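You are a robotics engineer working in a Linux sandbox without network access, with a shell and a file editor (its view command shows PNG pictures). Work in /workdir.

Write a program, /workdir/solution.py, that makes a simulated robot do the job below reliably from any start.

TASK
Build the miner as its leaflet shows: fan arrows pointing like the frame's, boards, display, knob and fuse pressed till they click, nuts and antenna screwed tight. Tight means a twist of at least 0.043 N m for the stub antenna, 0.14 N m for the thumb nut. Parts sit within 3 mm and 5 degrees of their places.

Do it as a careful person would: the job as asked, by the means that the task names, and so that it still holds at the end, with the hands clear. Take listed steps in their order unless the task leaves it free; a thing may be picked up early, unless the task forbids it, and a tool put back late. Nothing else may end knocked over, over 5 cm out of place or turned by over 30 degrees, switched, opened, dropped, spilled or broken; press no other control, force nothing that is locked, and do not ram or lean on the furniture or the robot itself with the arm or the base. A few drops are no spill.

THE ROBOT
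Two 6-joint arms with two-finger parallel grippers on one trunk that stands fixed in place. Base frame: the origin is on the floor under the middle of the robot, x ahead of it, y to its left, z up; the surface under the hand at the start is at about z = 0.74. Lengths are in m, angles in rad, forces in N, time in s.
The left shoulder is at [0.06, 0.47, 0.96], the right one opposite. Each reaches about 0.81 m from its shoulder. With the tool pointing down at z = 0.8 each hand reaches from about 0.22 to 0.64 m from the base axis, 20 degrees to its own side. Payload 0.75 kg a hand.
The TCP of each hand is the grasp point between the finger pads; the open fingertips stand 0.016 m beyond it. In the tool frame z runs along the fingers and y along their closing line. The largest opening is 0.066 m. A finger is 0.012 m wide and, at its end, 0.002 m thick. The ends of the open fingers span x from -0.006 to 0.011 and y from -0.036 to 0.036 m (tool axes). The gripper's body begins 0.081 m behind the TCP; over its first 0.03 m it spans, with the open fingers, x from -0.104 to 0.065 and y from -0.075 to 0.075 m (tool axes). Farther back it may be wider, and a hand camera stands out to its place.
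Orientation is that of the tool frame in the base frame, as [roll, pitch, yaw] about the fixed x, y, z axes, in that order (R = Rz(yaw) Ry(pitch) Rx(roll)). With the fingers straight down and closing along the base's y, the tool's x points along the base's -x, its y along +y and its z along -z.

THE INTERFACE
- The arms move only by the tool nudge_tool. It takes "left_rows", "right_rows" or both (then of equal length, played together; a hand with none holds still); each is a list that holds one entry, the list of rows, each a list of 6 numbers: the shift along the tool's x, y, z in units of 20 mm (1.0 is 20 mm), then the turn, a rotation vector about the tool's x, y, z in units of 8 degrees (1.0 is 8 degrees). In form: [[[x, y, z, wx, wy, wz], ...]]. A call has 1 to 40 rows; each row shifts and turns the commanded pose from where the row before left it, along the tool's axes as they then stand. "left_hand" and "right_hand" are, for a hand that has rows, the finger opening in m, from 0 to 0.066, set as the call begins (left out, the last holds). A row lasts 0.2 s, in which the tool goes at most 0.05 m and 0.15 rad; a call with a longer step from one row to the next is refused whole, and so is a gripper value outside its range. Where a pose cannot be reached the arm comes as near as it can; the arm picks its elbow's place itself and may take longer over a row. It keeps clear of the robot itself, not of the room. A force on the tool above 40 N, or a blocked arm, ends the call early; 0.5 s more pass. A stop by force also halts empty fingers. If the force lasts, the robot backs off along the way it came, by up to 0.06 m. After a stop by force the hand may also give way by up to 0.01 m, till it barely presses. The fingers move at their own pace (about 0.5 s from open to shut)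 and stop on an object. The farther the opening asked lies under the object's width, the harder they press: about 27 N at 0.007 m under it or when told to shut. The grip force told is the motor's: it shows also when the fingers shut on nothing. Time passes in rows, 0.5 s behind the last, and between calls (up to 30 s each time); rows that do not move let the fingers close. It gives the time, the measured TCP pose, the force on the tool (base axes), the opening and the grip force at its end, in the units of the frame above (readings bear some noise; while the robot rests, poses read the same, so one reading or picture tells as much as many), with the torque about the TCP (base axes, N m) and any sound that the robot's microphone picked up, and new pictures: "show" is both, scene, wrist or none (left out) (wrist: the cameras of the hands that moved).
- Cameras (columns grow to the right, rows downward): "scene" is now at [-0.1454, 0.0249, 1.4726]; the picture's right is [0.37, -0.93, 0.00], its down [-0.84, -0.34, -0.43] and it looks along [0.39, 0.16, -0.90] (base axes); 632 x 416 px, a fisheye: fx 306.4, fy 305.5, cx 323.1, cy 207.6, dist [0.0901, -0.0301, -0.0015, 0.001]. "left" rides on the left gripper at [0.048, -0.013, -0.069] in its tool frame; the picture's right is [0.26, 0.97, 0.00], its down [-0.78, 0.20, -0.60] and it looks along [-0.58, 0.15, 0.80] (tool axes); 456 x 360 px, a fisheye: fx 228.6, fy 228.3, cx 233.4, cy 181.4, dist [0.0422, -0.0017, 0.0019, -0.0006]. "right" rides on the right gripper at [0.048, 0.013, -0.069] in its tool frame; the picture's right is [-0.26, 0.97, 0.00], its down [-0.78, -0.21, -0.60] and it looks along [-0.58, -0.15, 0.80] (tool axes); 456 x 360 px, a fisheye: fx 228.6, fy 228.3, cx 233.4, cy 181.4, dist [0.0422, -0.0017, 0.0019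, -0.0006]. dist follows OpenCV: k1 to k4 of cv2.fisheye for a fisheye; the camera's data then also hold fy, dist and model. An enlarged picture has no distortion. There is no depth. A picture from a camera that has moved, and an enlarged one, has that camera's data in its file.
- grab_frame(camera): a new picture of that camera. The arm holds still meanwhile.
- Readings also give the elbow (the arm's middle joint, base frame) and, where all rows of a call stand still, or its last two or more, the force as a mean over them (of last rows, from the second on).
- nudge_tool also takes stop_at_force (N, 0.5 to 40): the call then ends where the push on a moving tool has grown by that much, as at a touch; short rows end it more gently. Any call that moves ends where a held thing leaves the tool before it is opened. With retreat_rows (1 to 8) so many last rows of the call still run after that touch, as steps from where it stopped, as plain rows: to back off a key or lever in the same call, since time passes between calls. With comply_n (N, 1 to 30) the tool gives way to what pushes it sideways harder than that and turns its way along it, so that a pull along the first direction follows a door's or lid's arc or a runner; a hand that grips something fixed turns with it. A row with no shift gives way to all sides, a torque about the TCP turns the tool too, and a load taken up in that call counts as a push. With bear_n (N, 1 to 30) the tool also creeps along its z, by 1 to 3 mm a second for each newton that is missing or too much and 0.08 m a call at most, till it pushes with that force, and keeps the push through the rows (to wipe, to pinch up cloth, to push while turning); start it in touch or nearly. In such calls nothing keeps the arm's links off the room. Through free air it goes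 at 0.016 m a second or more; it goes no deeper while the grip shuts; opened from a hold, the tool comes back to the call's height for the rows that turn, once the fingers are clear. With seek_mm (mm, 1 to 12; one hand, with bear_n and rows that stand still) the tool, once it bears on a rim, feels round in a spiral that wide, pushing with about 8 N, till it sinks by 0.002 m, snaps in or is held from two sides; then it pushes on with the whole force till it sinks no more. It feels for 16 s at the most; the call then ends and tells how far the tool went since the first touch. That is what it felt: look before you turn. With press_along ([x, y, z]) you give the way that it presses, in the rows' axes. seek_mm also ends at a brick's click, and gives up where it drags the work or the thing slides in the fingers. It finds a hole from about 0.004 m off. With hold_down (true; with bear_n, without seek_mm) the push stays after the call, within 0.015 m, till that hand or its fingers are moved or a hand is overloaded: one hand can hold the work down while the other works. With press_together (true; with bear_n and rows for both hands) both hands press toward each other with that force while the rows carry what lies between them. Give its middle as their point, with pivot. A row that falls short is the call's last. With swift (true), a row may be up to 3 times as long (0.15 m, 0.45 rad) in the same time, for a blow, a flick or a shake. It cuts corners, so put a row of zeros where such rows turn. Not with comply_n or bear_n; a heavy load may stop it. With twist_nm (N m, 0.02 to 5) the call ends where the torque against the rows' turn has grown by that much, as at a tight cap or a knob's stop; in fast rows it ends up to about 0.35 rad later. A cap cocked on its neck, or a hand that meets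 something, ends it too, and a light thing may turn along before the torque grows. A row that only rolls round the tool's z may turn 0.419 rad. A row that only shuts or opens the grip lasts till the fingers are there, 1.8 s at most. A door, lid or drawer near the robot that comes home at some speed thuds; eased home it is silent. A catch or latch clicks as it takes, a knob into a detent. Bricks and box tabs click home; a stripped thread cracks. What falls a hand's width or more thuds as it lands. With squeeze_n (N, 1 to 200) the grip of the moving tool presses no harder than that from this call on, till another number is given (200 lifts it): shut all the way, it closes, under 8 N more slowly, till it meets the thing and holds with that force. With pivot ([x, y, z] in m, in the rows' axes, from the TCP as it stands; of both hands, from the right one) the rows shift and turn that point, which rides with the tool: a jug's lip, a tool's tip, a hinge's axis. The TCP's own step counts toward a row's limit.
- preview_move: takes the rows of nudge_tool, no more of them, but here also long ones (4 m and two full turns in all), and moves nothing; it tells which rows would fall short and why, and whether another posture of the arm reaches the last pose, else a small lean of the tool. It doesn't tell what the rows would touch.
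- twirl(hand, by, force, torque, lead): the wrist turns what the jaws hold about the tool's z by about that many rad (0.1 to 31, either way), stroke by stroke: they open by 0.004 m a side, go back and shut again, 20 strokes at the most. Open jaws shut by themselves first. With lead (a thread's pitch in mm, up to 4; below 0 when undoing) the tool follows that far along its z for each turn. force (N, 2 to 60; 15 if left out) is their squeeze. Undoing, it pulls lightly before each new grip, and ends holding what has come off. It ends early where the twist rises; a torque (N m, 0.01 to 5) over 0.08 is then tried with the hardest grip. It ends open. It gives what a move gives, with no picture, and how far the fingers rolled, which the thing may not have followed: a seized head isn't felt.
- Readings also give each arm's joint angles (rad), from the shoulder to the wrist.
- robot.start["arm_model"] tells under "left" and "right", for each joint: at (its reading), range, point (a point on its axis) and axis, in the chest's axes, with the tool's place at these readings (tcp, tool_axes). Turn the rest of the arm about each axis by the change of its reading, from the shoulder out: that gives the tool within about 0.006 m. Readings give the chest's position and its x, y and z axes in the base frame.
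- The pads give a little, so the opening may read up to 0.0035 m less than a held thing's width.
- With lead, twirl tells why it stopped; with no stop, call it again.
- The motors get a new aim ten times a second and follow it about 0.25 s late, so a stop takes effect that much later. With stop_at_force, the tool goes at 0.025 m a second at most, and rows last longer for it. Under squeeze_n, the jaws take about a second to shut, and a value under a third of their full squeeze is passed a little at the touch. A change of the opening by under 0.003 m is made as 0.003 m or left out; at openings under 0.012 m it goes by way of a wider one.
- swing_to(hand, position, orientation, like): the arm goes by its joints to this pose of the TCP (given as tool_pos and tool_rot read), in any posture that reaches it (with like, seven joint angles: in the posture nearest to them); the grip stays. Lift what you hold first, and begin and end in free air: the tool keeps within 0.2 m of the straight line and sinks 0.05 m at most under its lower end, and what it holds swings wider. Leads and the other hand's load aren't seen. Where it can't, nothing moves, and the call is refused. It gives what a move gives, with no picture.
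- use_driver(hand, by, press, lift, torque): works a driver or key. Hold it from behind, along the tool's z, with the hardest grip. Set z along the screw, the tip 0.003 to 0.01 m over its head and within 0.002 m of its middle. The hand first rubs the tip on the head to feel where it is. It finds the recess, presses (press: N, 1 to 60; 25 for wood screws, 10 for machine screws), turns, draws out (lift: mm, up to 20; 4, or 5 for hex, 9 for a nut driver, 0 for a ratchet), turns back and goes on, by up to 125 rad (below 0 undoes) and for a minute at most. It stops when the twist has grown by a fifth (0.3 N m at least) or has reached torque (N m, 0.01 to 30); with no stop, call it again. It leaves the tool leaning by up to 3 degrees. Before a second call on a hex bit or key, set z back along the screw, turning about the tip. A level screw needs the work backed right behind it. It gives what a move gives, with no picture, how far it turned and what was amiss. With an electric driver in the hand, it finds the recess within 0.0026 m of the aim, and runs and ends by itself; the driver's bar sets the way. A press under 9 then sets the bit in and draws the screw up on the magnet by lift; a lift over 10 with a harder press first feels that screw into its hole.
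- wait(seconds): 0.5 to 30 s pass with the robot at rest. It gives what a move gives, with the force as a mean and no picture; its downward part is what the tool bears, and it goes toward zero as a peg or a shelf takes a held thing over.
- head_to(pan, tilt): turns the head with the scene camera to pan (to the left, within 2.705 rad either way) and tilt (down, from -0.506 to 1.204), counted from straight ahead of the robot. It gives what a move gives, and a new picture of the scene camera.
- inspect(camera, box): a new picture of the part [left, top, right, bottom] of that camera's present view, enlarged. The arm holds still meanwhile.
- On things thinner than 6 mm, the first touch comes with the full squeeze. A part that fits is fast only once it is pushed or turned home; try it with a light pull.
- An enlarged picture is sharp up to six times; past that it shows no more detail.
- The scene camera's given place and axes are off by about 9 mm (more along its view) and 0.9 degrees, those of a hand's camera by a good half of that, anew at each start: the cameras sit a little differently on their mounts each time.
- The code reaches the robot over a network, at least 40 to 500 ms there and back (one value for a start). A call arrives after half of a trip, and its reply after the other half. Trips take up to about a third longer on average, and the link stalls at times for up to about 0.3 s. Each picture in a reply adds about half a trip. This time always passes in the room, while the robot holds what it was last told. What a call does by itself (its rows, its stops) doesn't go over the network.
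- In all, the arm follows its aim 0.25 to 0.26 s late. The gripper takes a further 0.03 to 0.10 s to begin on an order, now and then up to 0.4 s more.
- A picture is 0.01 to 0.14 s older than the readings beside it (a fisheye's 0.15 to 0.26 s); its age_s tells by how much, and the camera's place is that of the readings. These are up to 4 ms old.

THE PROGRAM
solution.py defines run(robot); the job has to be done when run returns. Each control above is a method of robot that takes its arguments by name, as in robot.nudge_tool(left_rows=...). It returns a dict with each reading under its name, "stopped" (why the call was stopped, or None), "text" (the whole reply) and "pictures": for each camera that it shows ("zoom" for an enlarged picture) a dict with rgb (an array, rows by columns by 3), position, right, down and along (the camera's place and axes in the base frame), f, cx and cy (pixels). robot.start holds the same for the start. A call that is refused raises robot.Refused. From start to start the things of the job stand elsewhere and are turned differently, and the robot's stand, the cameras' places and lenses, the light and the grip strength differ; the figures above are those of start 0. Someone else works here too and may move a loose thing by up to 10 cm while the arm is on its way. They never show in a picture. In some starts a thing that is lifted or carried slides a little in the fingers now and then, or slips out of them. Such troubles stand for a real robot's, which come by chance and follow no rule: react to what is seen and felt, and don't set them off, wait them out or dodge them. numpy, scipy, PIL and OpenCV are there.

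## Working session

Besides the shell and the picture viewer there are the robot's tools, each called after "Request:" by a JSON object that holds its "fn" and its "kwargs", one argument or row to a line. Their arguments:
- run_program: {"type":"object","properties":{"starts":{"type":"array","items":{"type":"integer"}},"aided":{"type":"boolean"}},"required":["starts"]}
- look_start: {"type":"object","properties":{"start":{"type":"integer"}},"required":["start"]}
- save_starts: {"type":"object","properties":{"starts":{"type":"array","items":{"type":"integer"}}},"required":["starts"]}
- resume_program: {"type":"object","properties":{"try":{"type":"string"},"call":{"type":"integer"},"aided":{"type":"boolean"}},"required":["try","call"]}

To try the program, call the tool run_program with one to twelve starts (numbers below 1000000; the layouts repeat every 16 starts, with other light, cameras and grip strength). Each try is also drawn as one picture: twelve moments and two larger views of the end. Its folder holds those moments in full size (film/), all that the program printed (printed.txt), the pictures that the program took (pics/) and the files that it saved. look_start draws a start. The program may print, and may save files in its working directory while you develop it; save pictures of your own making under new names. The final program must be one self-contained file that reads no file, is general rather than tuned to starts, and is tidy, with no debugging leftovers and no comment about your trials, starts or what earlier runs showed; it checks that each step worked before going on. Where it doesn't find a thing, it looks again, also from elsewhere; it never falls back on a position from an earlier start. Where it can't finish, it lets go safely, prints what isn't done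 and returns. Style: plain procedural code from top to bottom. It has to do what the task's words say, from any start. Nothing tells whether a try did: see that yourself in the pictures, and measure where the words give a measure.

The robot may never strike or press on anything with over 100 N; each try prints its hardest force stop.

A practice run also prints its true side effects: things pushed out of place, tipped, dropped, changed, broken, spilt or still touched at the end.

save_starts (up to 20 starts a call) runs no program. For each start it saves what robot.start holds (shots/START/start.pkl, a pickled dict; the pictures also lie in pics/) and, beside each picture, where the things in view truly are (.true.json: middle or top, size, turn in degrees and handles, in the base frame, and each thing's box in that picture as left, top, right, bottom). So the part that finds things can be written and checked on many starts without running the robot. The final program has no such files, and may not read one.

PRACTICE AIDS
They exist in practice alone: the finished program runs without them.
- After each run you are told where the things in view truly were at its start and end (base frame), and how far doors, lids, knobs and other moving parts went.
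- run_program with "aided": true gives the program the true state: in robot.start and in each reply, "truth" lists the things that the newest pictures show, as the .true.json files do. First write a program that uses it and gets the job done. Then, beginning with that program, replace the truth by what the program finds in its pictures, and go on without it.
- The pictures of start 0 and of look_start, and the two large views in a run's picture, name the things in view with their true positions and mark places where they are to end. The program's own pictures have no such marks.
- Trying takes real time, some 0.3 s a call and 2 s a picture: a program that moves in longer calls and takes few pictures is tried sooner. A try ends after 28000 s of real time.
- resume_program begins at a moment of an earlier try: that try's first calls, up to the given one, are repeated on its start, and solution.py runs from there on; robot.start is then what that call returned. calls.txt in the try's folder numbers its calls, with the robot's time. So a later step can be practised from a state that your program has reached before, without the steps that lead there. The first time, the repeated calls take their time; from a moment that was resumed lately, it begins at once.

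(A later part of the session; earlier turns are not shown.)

View /workdir/dev/m.jpg

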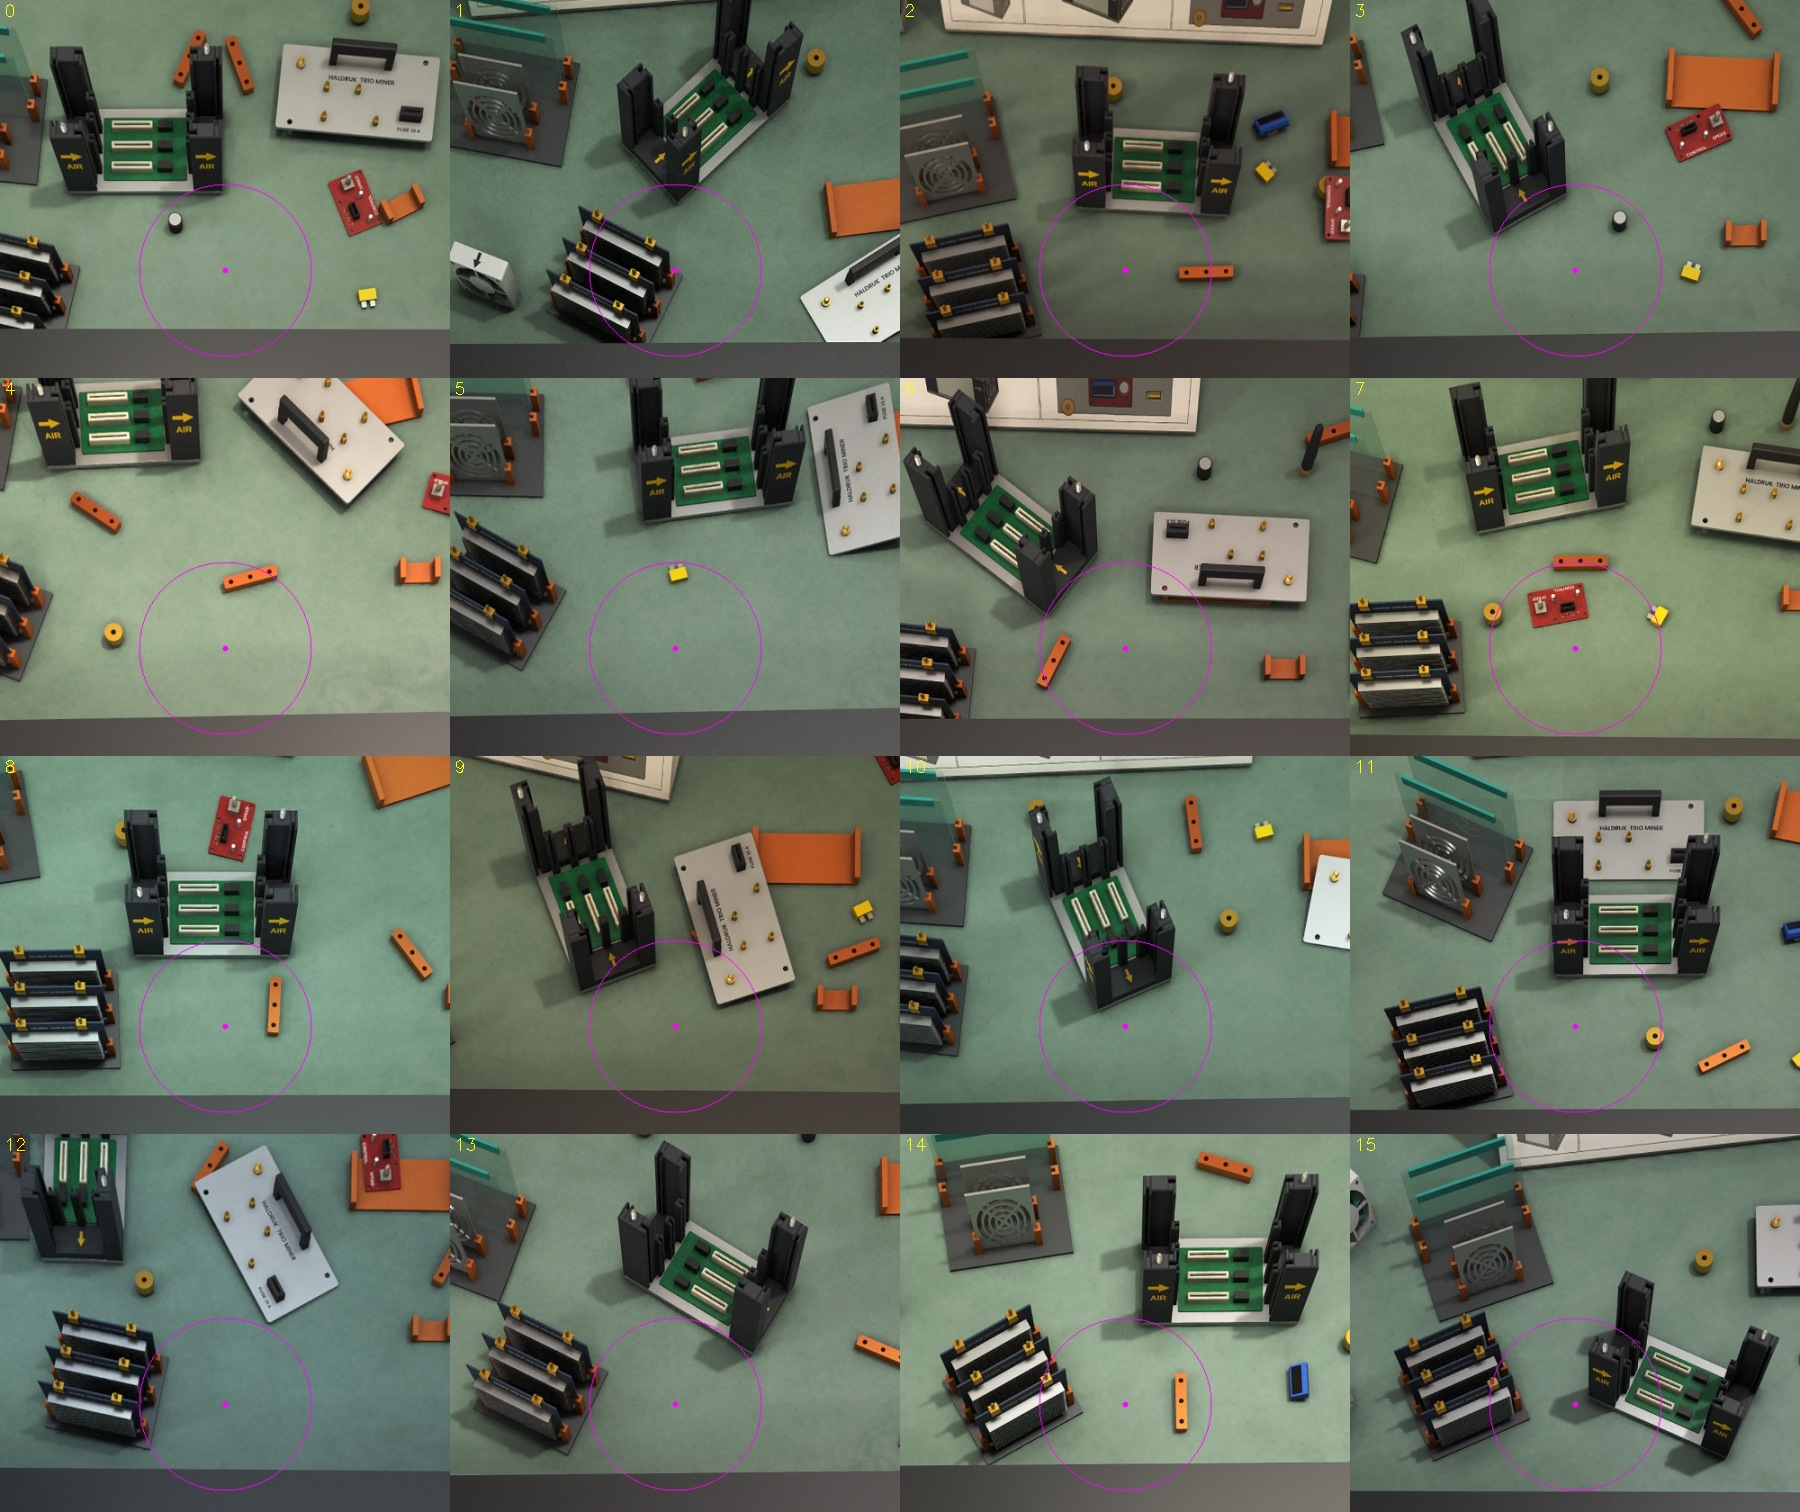

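```bash
cd /workdir; ls; wc -l src/*.py dev/*.py; cat build.py
```

```text
build.py
dev
pics
runs
shots
solution.py
src
start0
   124 src/10_math.py
    99 src/20_solids.py
   133 src/30_models.py
   203 src/40_vision.py
    74 src/50_kin.py
   172 src/55_motion.py
    99 src/60_sight.py
   127 src/65_plan.py
    73 src/70_start.py
    18 dev/an1.py
     9 dev/an2.py
    10 dev/an3.py
    95 dev/base0.py
    15 dev/cal1.py
    31 dev/cal2.py
    23 dev/calset.py
    24 dev/errmodel.py
     7 dev/fing1.py
    17 dev/fing2.py
    32 dev/fing3.py
    12 dev/fit_board.py
    12 dev/fit_frame.py
    42 dev/hooks.py
   108 dev/lib.py
    20 dev/mont.py
   102 dev/pmodels.py
    24 dev/r1.py
    19 dev/rect.py
    18 dev/sag.py
    86 dev/sfm.py
     6 dev/sh.py
    28 dev/survey.py
    19 dev/t_cal.py
    21 dev/t_fan.py
    32 dev/t_ins.py
    15 dev/t_steer.py
  1949 total
"""build.py [dev tail ...]: concatenates src into solution.py; without a tail, the lines marked #D are left out."""
import glob,sys,re
src=''.join(open(f).read() for f in sorted(glob.glob('/workdir/src/*.py')))
if len(sys.argv)>1:
    src+=open('/workdir/dev/hooks.py').read()+''.join('\n'+(open(f).read() if f.endswith('.py') else f) for f in sys.argv[1:] if f!='-')
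else:
    src=''.join(l for l in src.splitlines(True) if not l.rstrip().endswith('#D')).rstrip()+'\n'
compile(src,'solution.py','exec')
open('/workdir/solution.py','w').write(src)
```

```bash
cd /workdir; cat src/10_math.py src/20_solids.py src/30_models.py
```

```text
from functools import lru_cache
from types import SimpleNamespace as Record

import cv2
import numpy as np
from scipy.spatial.transform import Rotation

MM = 0.001
DEG = np.pi / 180
TABLE = 0.74
UP = np.array([0.0, 0.0, 1.0])


class Trouble(Exception):
    """A step did not work."""


# ---------------------------------------------------------------- poses

def turn(axis, angle):
    R = np.zeros(np.shape(angle) + (3, 3))
    i, j = (axis + 1) % 3, (axis + 2) % 3
    R[..., axis, axis] = 1
    R[..., i, i] = R[..., j, j] = np.cos(angle)
    R[..., j, i] = np.sin(angle)
    R[..., i, j] = -R[..., j, i]
    return R


def rx(angle):
    return turn(0, angle)


def ry(angle):
    return turn(1, angle)


def rz(angle):
    return turn(2, angle)


def exp_rot(v):
    return cv2.Rodrigues(np.asarray(v, float))[0]


def log_rot(R):
    return Rotation.from_matrix(R).as_rotvec()


def flipped(R):
    return np.swapaxes(R, -1, -2)


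def pose(p=(0, 0, 0), R=np.eye(3)):
    T = np.zeros(np.broadcast_shapes(np.shape(p)[:-1], np.shape(R)[:-2]) + (4, 4))
    T[..., :3, :3], T[..., :3, 3], T[..., 3, 3] = R, p, 1
    return T


def at(x=0, y=0, z=0, R=np.eye(3)):
    """A pose whose place is given in millimetres."""
    return pose((x * MM, y * MM, z * MM), R)


def inv(T):
    R = flipped(T[..., :3, :3])
    return pose(-(R @ T[..., :3, 3:])[..., 0], R)


def apply(T, points):
    return np.asarray(points) @ T[:3, :3].T + T[:3, 3]


def moved(T, step):
    """T shifted by step[:3] and turned about its own origin by step[3:], both in the outer axes."""
    return pose(T[:3, 3] + step[:3], exp_rot(step[3:]) @ T[:3, :3])


def shifted(T, shift):
    return pose(T[..., :3, 3] + shift, T[..., :3, :3])


def raised(T, mm):
    return shifted(T, mm * MM * UP)


def gap(A, B):
    """The step that takes pose A to pose B."""
    return np.concatenate([B[..., :3, 3] - A[..., :3, 3], log_rot(B[..., :3, :3] @ flipped(A[..., :3, :3]))], axis=-1)


def heading(T):
    return np.arctan2(T[1, 0], T[0, 0])


def tilt(T):
    return np.arccos(np.clip(T[2, 2], -1, 1))


def wrap(a):
    return (a + np.pi) % (2 * np.pi) - np.pi


def norm(v):
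    return np.linalg.norm(v, axis=-1)


def unit(v):
    return v / (norm(v)[..., None] + 1e-12)


def spread(mm, deg, R=np.eye(3)):
    """The covariance of a pose from its uncertainty along and about the axes R."""
    A = np.kron(np.eye(2), R)
    return A @ np.diag(np.r_[np.ones(3) * mm * MM, np.ones(3) * deg * DEG] ** 2) @ A.T


def lever(arm):
    """Turns a small step of a body into the step of a point that lies `arm` away on it."""
    A = np.eye(6)
    A[:3, 3:] = np.cross(arm, np.eye(3))
    return A



# ---------------------------------------------------------------- solids (given in millimetres)

def solid(colour, rings, axes="xyz", clear=False):
    """A convex body through rings of (u, v, w) corners; `axes` names what u, v and w are."""
    rings = np.array(rings, float)[:, :, [axes.index(a) for a in "xyz"]] * MM
    m, n = rings.shape[:2]
    after = np.roll(rings, -1, axis=1)
    sides = np.cross(after[1:] - rings[:-1], rings[1:] - after[:-1]).reshape(-1, 3)
    caps = np.cross(rings[[0, -1]], after[[0, -1]]).sum(1)
    normals = unit(np.vstack([sides, caps]) * 1e9)
    points = np.vstack([rings[:-1].reshape(-1, 3), rings[[0, -1], 0]])
    normals *= np.sign(((points - rings.mean((0, 1))) * normals).sum(1))[:, None]
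    face = np.arange((m - 1) * n).reshape(m - 1, n)
    band = np.vstack([np.full(n, face.size), face, np.full(n, face.size + 1)])
    return Record(colour=np.array(colour, float), clear=clear, corners=rings.reshape(-1, 3),
                  normals=normals, offsets=(points * normals).sum(1),
                  starts=np.vstack([rings.reshape(-1, 3), rings[:-1].reshape(-1, 3)]),
                  ends=np.vstack([after.reshape(-1, 3), rings[1:].reshape(-1, 3)]),
                  face_a=normals[np.r_[band[:-1].ravel(), face.ravel()]],
                  face_b=normals[np.r_[band[1:].ravel(), np.roll(face, 1, axis=1).ravel()]])


def prism(colour, outline, w0, w1, axes="xyz"):
    return solid(colour, [[(u, v, w) for u, v in outline] for w in (w0, w1)], axes)


def box(colour, x0, x1, y0, y1, z0, z1, bevel=0.0, clear=False):
    (x0, x1), (y0, y1) = sorted((x0, x1)), sorted((y0, y1))
    levels = [(z0, 0), (z1 - bevel, 0), (z1, bevel)] if bevel else [(z0, 0), (z1, 0)]
    return solid(colour, [[(x0 + b, y0 + b, z), (x1 - b, y0 + b, z), (x1 - b, y1 - b, z), (x0 + b, y1 - b, z)]
                          for z, b in levels], clear=clear)


def rounded(u, v, radius):
    """The outline of a rectangle with round corners, from its half sizes."""
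    return [(su * (u - radius) + radius * np.cos(a), sv * (v - radius) + radius * np.sin(a))
            for k, (su, sv) in enumerate(((1, 1), (-1, 1), (-1, -1), (1, -1)))
            for a in (k + np.linspace(0, 1, 5)) * np.pi / 2]


def lathe(colour, u, v, profile, axes="xyz", n=20):
    """A round body about the point (u, v), from its (height, radius) profile."""
    a = np.arange(n) * 2 * np.pi / n
    grow = 2 / (1 + np.cos(np.pi / n))
    return solid(colour, [np.c_[u + r * grow * np.cos(a), v + r * grow * np.sin(a), np.full(n, w)]
                          for w, r in profile], axes)


def spot(colour, u, v, w, radius, axes="xyz"):
    """A hole or a round mark in a face."""
    return lathe(colour, u, v, [(w - 0.03, radius), (w + 0.03, radius)], axes)


def arrow(colour, u, v, w, length, shaft, head, barb, axes="xyz"):
    u0, u1, u2 = u - length / 2, u + length / 2 - head, u + length / 2
    return [prism(colour, outline, w - 0.03, w + 0.03, axes) for outline in (
        [(u0, v - shaft), (u1, v - shaft), (u1, v + shaft), (u0, v + shaft)],
        [(u1, v - barb), (u2, v), (u1, v + barb)])]


def socket(colour, x, y, z0, z1, outer, inner, bevel):
    """Four walls about a slot; `outer` and `inner` are half sizes."""
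    return ([box(colour, x - outer[0], x + outer[0], y + s * inner[1], y + s * outer[1], z0, z1, bevel) for s in (1, -1)]
            + [box(colour, x + s * inner[0], x + s * outer[0], y - inner[1] - bevel, y + inner[1] + bevel, z0, z1, bevel)
               for s in (1, -1)])


def model(solids):
    m = Record(solids=solids)
    for name in ("starts", "ends", "face_a", "face_b", "corners"):
        setattr(m, name, np.vstack([getattr(s, name) for s in solids]))
    m.sharp = (m.face_a * m.face_b).sum(1) < 0.87
    m.edge_owner = np.repeat(np.arange(len(solids)), [len(s.starts) for s in solids])
    m.first = np.cumsum([0] + [len(s.corners) for s in solids])[:-1]
    m.low, m.high = m.corners.min(0), m.corners.max(0)
    m.middle = (m.low + m.high) / 2
    m.outline = np.array(np.meshgrid(*zip(m.low, m.high))).reshape(3, -1).T
    low, high = np.minimum.reduceat(m.corners, m.first), np.maximum.reduceat(m.corners, m.first)
    bulky = (high - low).min(1) > 0.1 * MM
    m.centres, m.halves = (low + high)[bulky] / 2, (high - low)[bulky] / 2
    return m


def dotted(m, step):
    """Points along a model's sharp edges, about `step` millimetres apart."""
    points = np.vstack([np.linspace(a, b, int(norm(b - a) / (step * MM)) + 2)
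                        for a, b in zip(m.starts[m.sharp], m.ends[m.sharp])])
    return points[np.unique(np.round(points / (0.5 * step * MM)), axis=0, return_index=True)[1]]


def placed(m, T):
    """The solids of a model, carried to the pose T."""
    R = T[:3, :3]
    return [Record(colour=s.colour, clear=s.clear, corners=apply(T, s.corners), starts=apply(T, s.starts),
                   ends=apply(T, s.ends), normals=s.normals @ R.T, offsets=s.offsets + s.normals @ R.T @ T[:3, 3],
                   face_a=s.face_a @ R.T, face_b=s.face_b @ R.T) for s in m.solids]


# ---------------------------------------------------------------- the things' shapes and colours

MAT, WHITE, CREAM, SILVER, STEEL = (105, 125, 100), (235, 228, 215), (235, 220, 185), (215, 205, 195), (170, 162, 152)
GREY, BLACK, FINGER, DARK = (85, 80, 78), (48, 45, 46), (22, 20, 18), (14, 12, 12)
GOLD, YELLOW, ORANGE, COPPER, RED = (215, 160, 50), (225, 175, 15), (195, 95, 35), (205, 105, 45), (160, 40, 35)
GREEN, TEAL, GLASS, BLUE, NAVY = (45, 115, 60), (45, 150, 130), (110, 175, 155), (25, 65, 150), (28, 38, 58)
SEA, BRASS, PLATE = (10, 45, 85), (175, 145, 65), (140, 128, 122)
BOTH = (1, -1)


def finger_solids(opening):
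    solids = []
    for s in BOTH:
        def ring(z, x0, x1, wide=None):
            inner = opening / 2 - 0.16 + (16 - z) * 0.106
            outer = opening / 2 + (wide or 0.94 + (16 - z) * 0.437)
            return [(x0, s * inner, z), (x1, s * inner, z), (x1, s * outer, z), (x0, s * outer, z)]

        solids += [solid(FINGER, [ring(14.8, -1.1, 9.0), ring(-4.15, -8.2, 12.9)]),
                   solid(FINGER, [ring(-4.15, -8.2, 2.6), ring(-36, -20.2, -12.4), ring(-58, -28.4, -20.6, 26.7)]),
                   solid(FINGER, [ring(-4.15, 2.6, 12.9), ring(-37.9, 9.4, 19.9)]),
                   solid(FINGER, [ring(-37.9, 9.4, 19.9), ring(-48.6, 16.2, 28.2, 26.7), ring(-64, 22.2, 28.2, 26.7)]),
                   box(FINGER, -18.7, 20.4, s * (opening / 2 + 7.9), s * (opening / 2 + 26.7), -79.7, -58.4),
                   box(FINGER, -18.7, 26.2, s * (opening / 2 + 7.9), s * (opening / 2 + 26.7), -65.2, -58.4)]
    return solids


@lru_cache(None)
def hand_model(side, opening):
    return model(finger_solids(opening) + [
        box(FINGER, -22, 22, -75, 75, -112, -81), box(FINGER, -32, 32, -32, 32, -225, -112),
        box(FINGER, -108, -22, -28, 28, -165, -100), box(FINGER, 50, 66, -side * 26, side * 2, -112, -72)])


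def frame_model():
    solids = [box(SILVER, -85, 85, -45, 45, 3.2, 6.2), prism(GREEN, rounded(46, 34, 2), 6.2, 7.55)]
    for y in (-22, 0, 22):
        solids += socket(CREAM, -14, y, 7.55, 15, (22.1, 3.8), (19.45, 1.1), 0.75)
        solids.append(box(BLACK, 14, 30, y - 4, y + 4, 7.55, 15))
    for a in BOTH:
        solids.append(box(BLACK, a * 53.1, a * 85, -30.5, 30.5, 6.2, 14))
        solids += arrow(YELLOW, a * 69, 0, 14, 16.3, 1.65, 8.25, 4.2)
        for y in (-22, 0, 22):
            solids.append(box(BLACK, a * 52.1, a * 56, y - 4, y + 4, 6.2, 53.9, 1.1))
            solids += [box(BLACK, a * 47.6, a * 53.1, y + b * 1.15, y + b * 4.35, 6.2, 53.9, 1.1) for b in BOTH]
        for b in BOTH:
            for x0, x1, y0, y1 in ((82.25, 85, 27.1, 45), (78.1, 83.3, 33, 45), (77, 79.15, 27.1, 45), (60.4, 78.1, 30.5, 45),
                                   (55, 61.5, 30.5, 37.6), (53.1, 56.1, 27.1, 37.6), (53.1, 61.5, 41.4, 45)):
                solids.append(box(BLACK, a * x0, a * x1, b * y0, b * y1, 6.2, 84, 0.85))
            solids += arrow(YELLOW, a * 69, 57.9, b * 45, 22.4, 2.3, 11.3, 5.8, "xzy")
        solids.append(lathe(SILVER, a * 70, a * 38, [(84, 2.5), (90.8, 2.5), (92.45, 1.55)]))
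    return model(solids)


FRAME = frame_model()


def fan_model():
    solids = [prism(WHITE, [(u, v + 30) for u, v in rounded(30, 30, 3)], -10, 10, "yzx")] + arrow(GREY, 0, 0, 60, 16, 1.6, 8, 4)
    for s in BOTH:
        solids.append(lathe(GREY, 0, 30, [(s * 10 - 0.03, 28), (s * 10 + 0.03, 28)], "yzx", 36))
        solids += [spot(GREY, a * 25, 30 + b * 25, s * 10, 1.8, "yzx") for a in BOTH for b in BOTH]
    return model(solids)


FAN = fan_model()
GUARD = model([box(STEEL, -32.5, 32.5, -1.25, 1.25, 0, 69)]
              + [lathe(GREY, 0, 31, [(s * 1.25 - 0.03, 28), (s * 1.25 + 0.03, 28)], "xzy", 36) for s in BOTH])
PANEL = model([box(GLASS, -60, 60, -1.5, 1.5, 0, 76.9, clear=True), box(TEAL, -52, 52, -1.6, 1.6, 70, 77)])


def board_model():
    solids = [box(NAVY, -51.5, 51.5, -0.85, 0.85, 7, 63.4), box(NAVY, -33, 5, -0.85, 0.85, 0, 7),
              box(SILVER, -44.25, 44.25, -10.9, -0.85, 10, 47.6)]
    for a in BOTH:
        solids += [box(GOLD, a * 25, a * 35, -3.5, 3.5, 56.6, 64.3), lathe(GOLD, a * 30, 0, [(64.3, 1.9), (70.1, 1.9), (72, 0.75)])]
        solids += [box(DARK, a * x - 4, a * x + 4, 0.85, 1.8, z - 4, z + 4) for x in (11, 33) for z in (17.1, 37.4)]
    return model(solids)


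BOARD = board_model()
BAR = model([box(COPPER, -30, 30, -6, 6, 0, 8)] + [spot(DARK, x, 0, 8, 2.4) for x in (-22, 0, 22)])
BOARD_HOLES = ((-28, 16), (6, 16), (-28, -16), (28, -16))


def fuse_socket(colour, x, y, z0, z1):
    return socket(colour, x, y, z0, z1, (11.6, 4.6), (8.1, 1.1), 0.6)


def display_socket(colour, post_colour, x, y, z0, z1, posts):
    return (socket(colour, x, y, z0, z1, (8.2, 3), (6.5, 1.25), 0.85)
            + [lathe(post_colour, x + u, y + v, [(z0, 2), (z1, 2)]) for u, v in posts])


def deck_model():
    solids = [prism(SILVER, rounded(85, 45, 3), 0, 2), box(BLACK, -33.8, 33.8, 26.2, 33.8, 20, 27.9, 0.75),
              lathe(GOLD, -64, 24, [(2, 4.9), (5, 4.9)]), lathe(GOLD, -64, 24, [(5, 2.9), (9.3, 2.9), (10.3, 1.9)])]
    for a in BOTH:
        solids += [spot(DARK, a * 70, a * 38, 2, 2.8), box(BLACK, a * 25, a * 32, 26.2, 33.8, 2, 20)]
    for x, y in BOARD_HOLES:
        solids += [lathe(GOLD, x - 6, y - 16, [(2, 3), (8, 3)]), lathe(GOLD, x - 6, y - 16, [(8, 1.4), (11.3, 1.4), (12.5, 0.4)])]
    return model(solids + fuse_socket(BLACK, 59, -22, 2, 12))


DECK = deck_model()
NUT = model([lathe(GOLD, 0, 0, [(0, 5), (4, 5)]), lathe(GOLD, 0, 0, [(4, 9.9), (13, 9.9)], n=24), spot(DARK, 0, 0, 13, 2.75)])
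CONTROL = model([prism(RED, rounded(32, 20, 2), 0, 1.6), box(STEEL, 14, 26, -4, 8, 1.6, 7),
                 lathe(STEEL, 20, 2, [(7, 2.9), (15.7, 2.9), (17.1, 1.85)])]
                + [spot(GREY, x, y, 1.6, 1.7) for x, y in BOARD_HOLES]
                + display_socket(BLACK, WHITE, -10, 6, 1.6, 8.6, ((-14, -13), (14, -13))))
DISPLAY = model([box(GOLD, -6.1, 6.1, 5.7, 7.3, 0, 6), box(SEA, -18, 18, -10, 10, 6, 7.2),
                 box(BLUE, -17, 17, -9, 9, 7.2, 12), box(DARK, -15, 15, -7.7, 3.1, 11.97, 12.03)])
KNOB = model([lathe(BLACK, 0, 0, [(0, 7.9), (13.3, 7.9)], n=24), lathe(SILVER, 0, 0, [(13.3, 6.5), (13.6, 6.5)], n=24)])
ANTENNA = model([lathe(BRASS, 0, 0, [(0, 6.4), (8, 6.4)], n=16),
                 lathe(BLACK, 0, 0, [(8, 6.3), (26, 6.3), (53.7, 4.3), (56, 2.9)], n=16)])
FUSE = model([box(YELLOW, -9.55, 9.55, -2.5, 2.5, 6.4, 18.7)] + [box(SILVER, a * 2.15, a * 7.5, -0.4, 0.4, 0, 6.4) for a in BOTH])


def rack_model(length, width, height, slots):
    """A plate with two slotted posts for each (place, half length, half thickness) of `slots`."""
    solids = [box(PLATE, -length, length, -width, width, 0, 4)]
    for y, reach, half in slots:
        for a in BOTH:
            solids.append(box(ORANGE, a * reach, a * (reach + 3.1), y - half - 3, y + half + 3, 4, height))
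            solids += [box(ORANGE, a * (reach - 4.2), a * reach, y + b * half, y + b * (half + 3), 4, height) for b in BOTH]
    return model(solids)


PANEL_RACK = rack_model(68, 58, 24, [(-42, 33.4, 1.6), (-14, 33.4, 1.6), (14, 60.9, 1.8), (42, 60.9, 1.8)])
BOARD_RACK = rack_model(59.4, 52, 28, [(y, 52.3, 1.2) for y in (-36, 0, 36)])
HOLDER = model([box(ORANGE, -30, 30, -50, 50, 0, 3)] + fuse_socket(ORANGE, 0, 30, 3, 12)
               + display_socket(ORANGE, ORANGE, 0, -34, 3, 11.3, ((-12, 13), (12, 13))))
```

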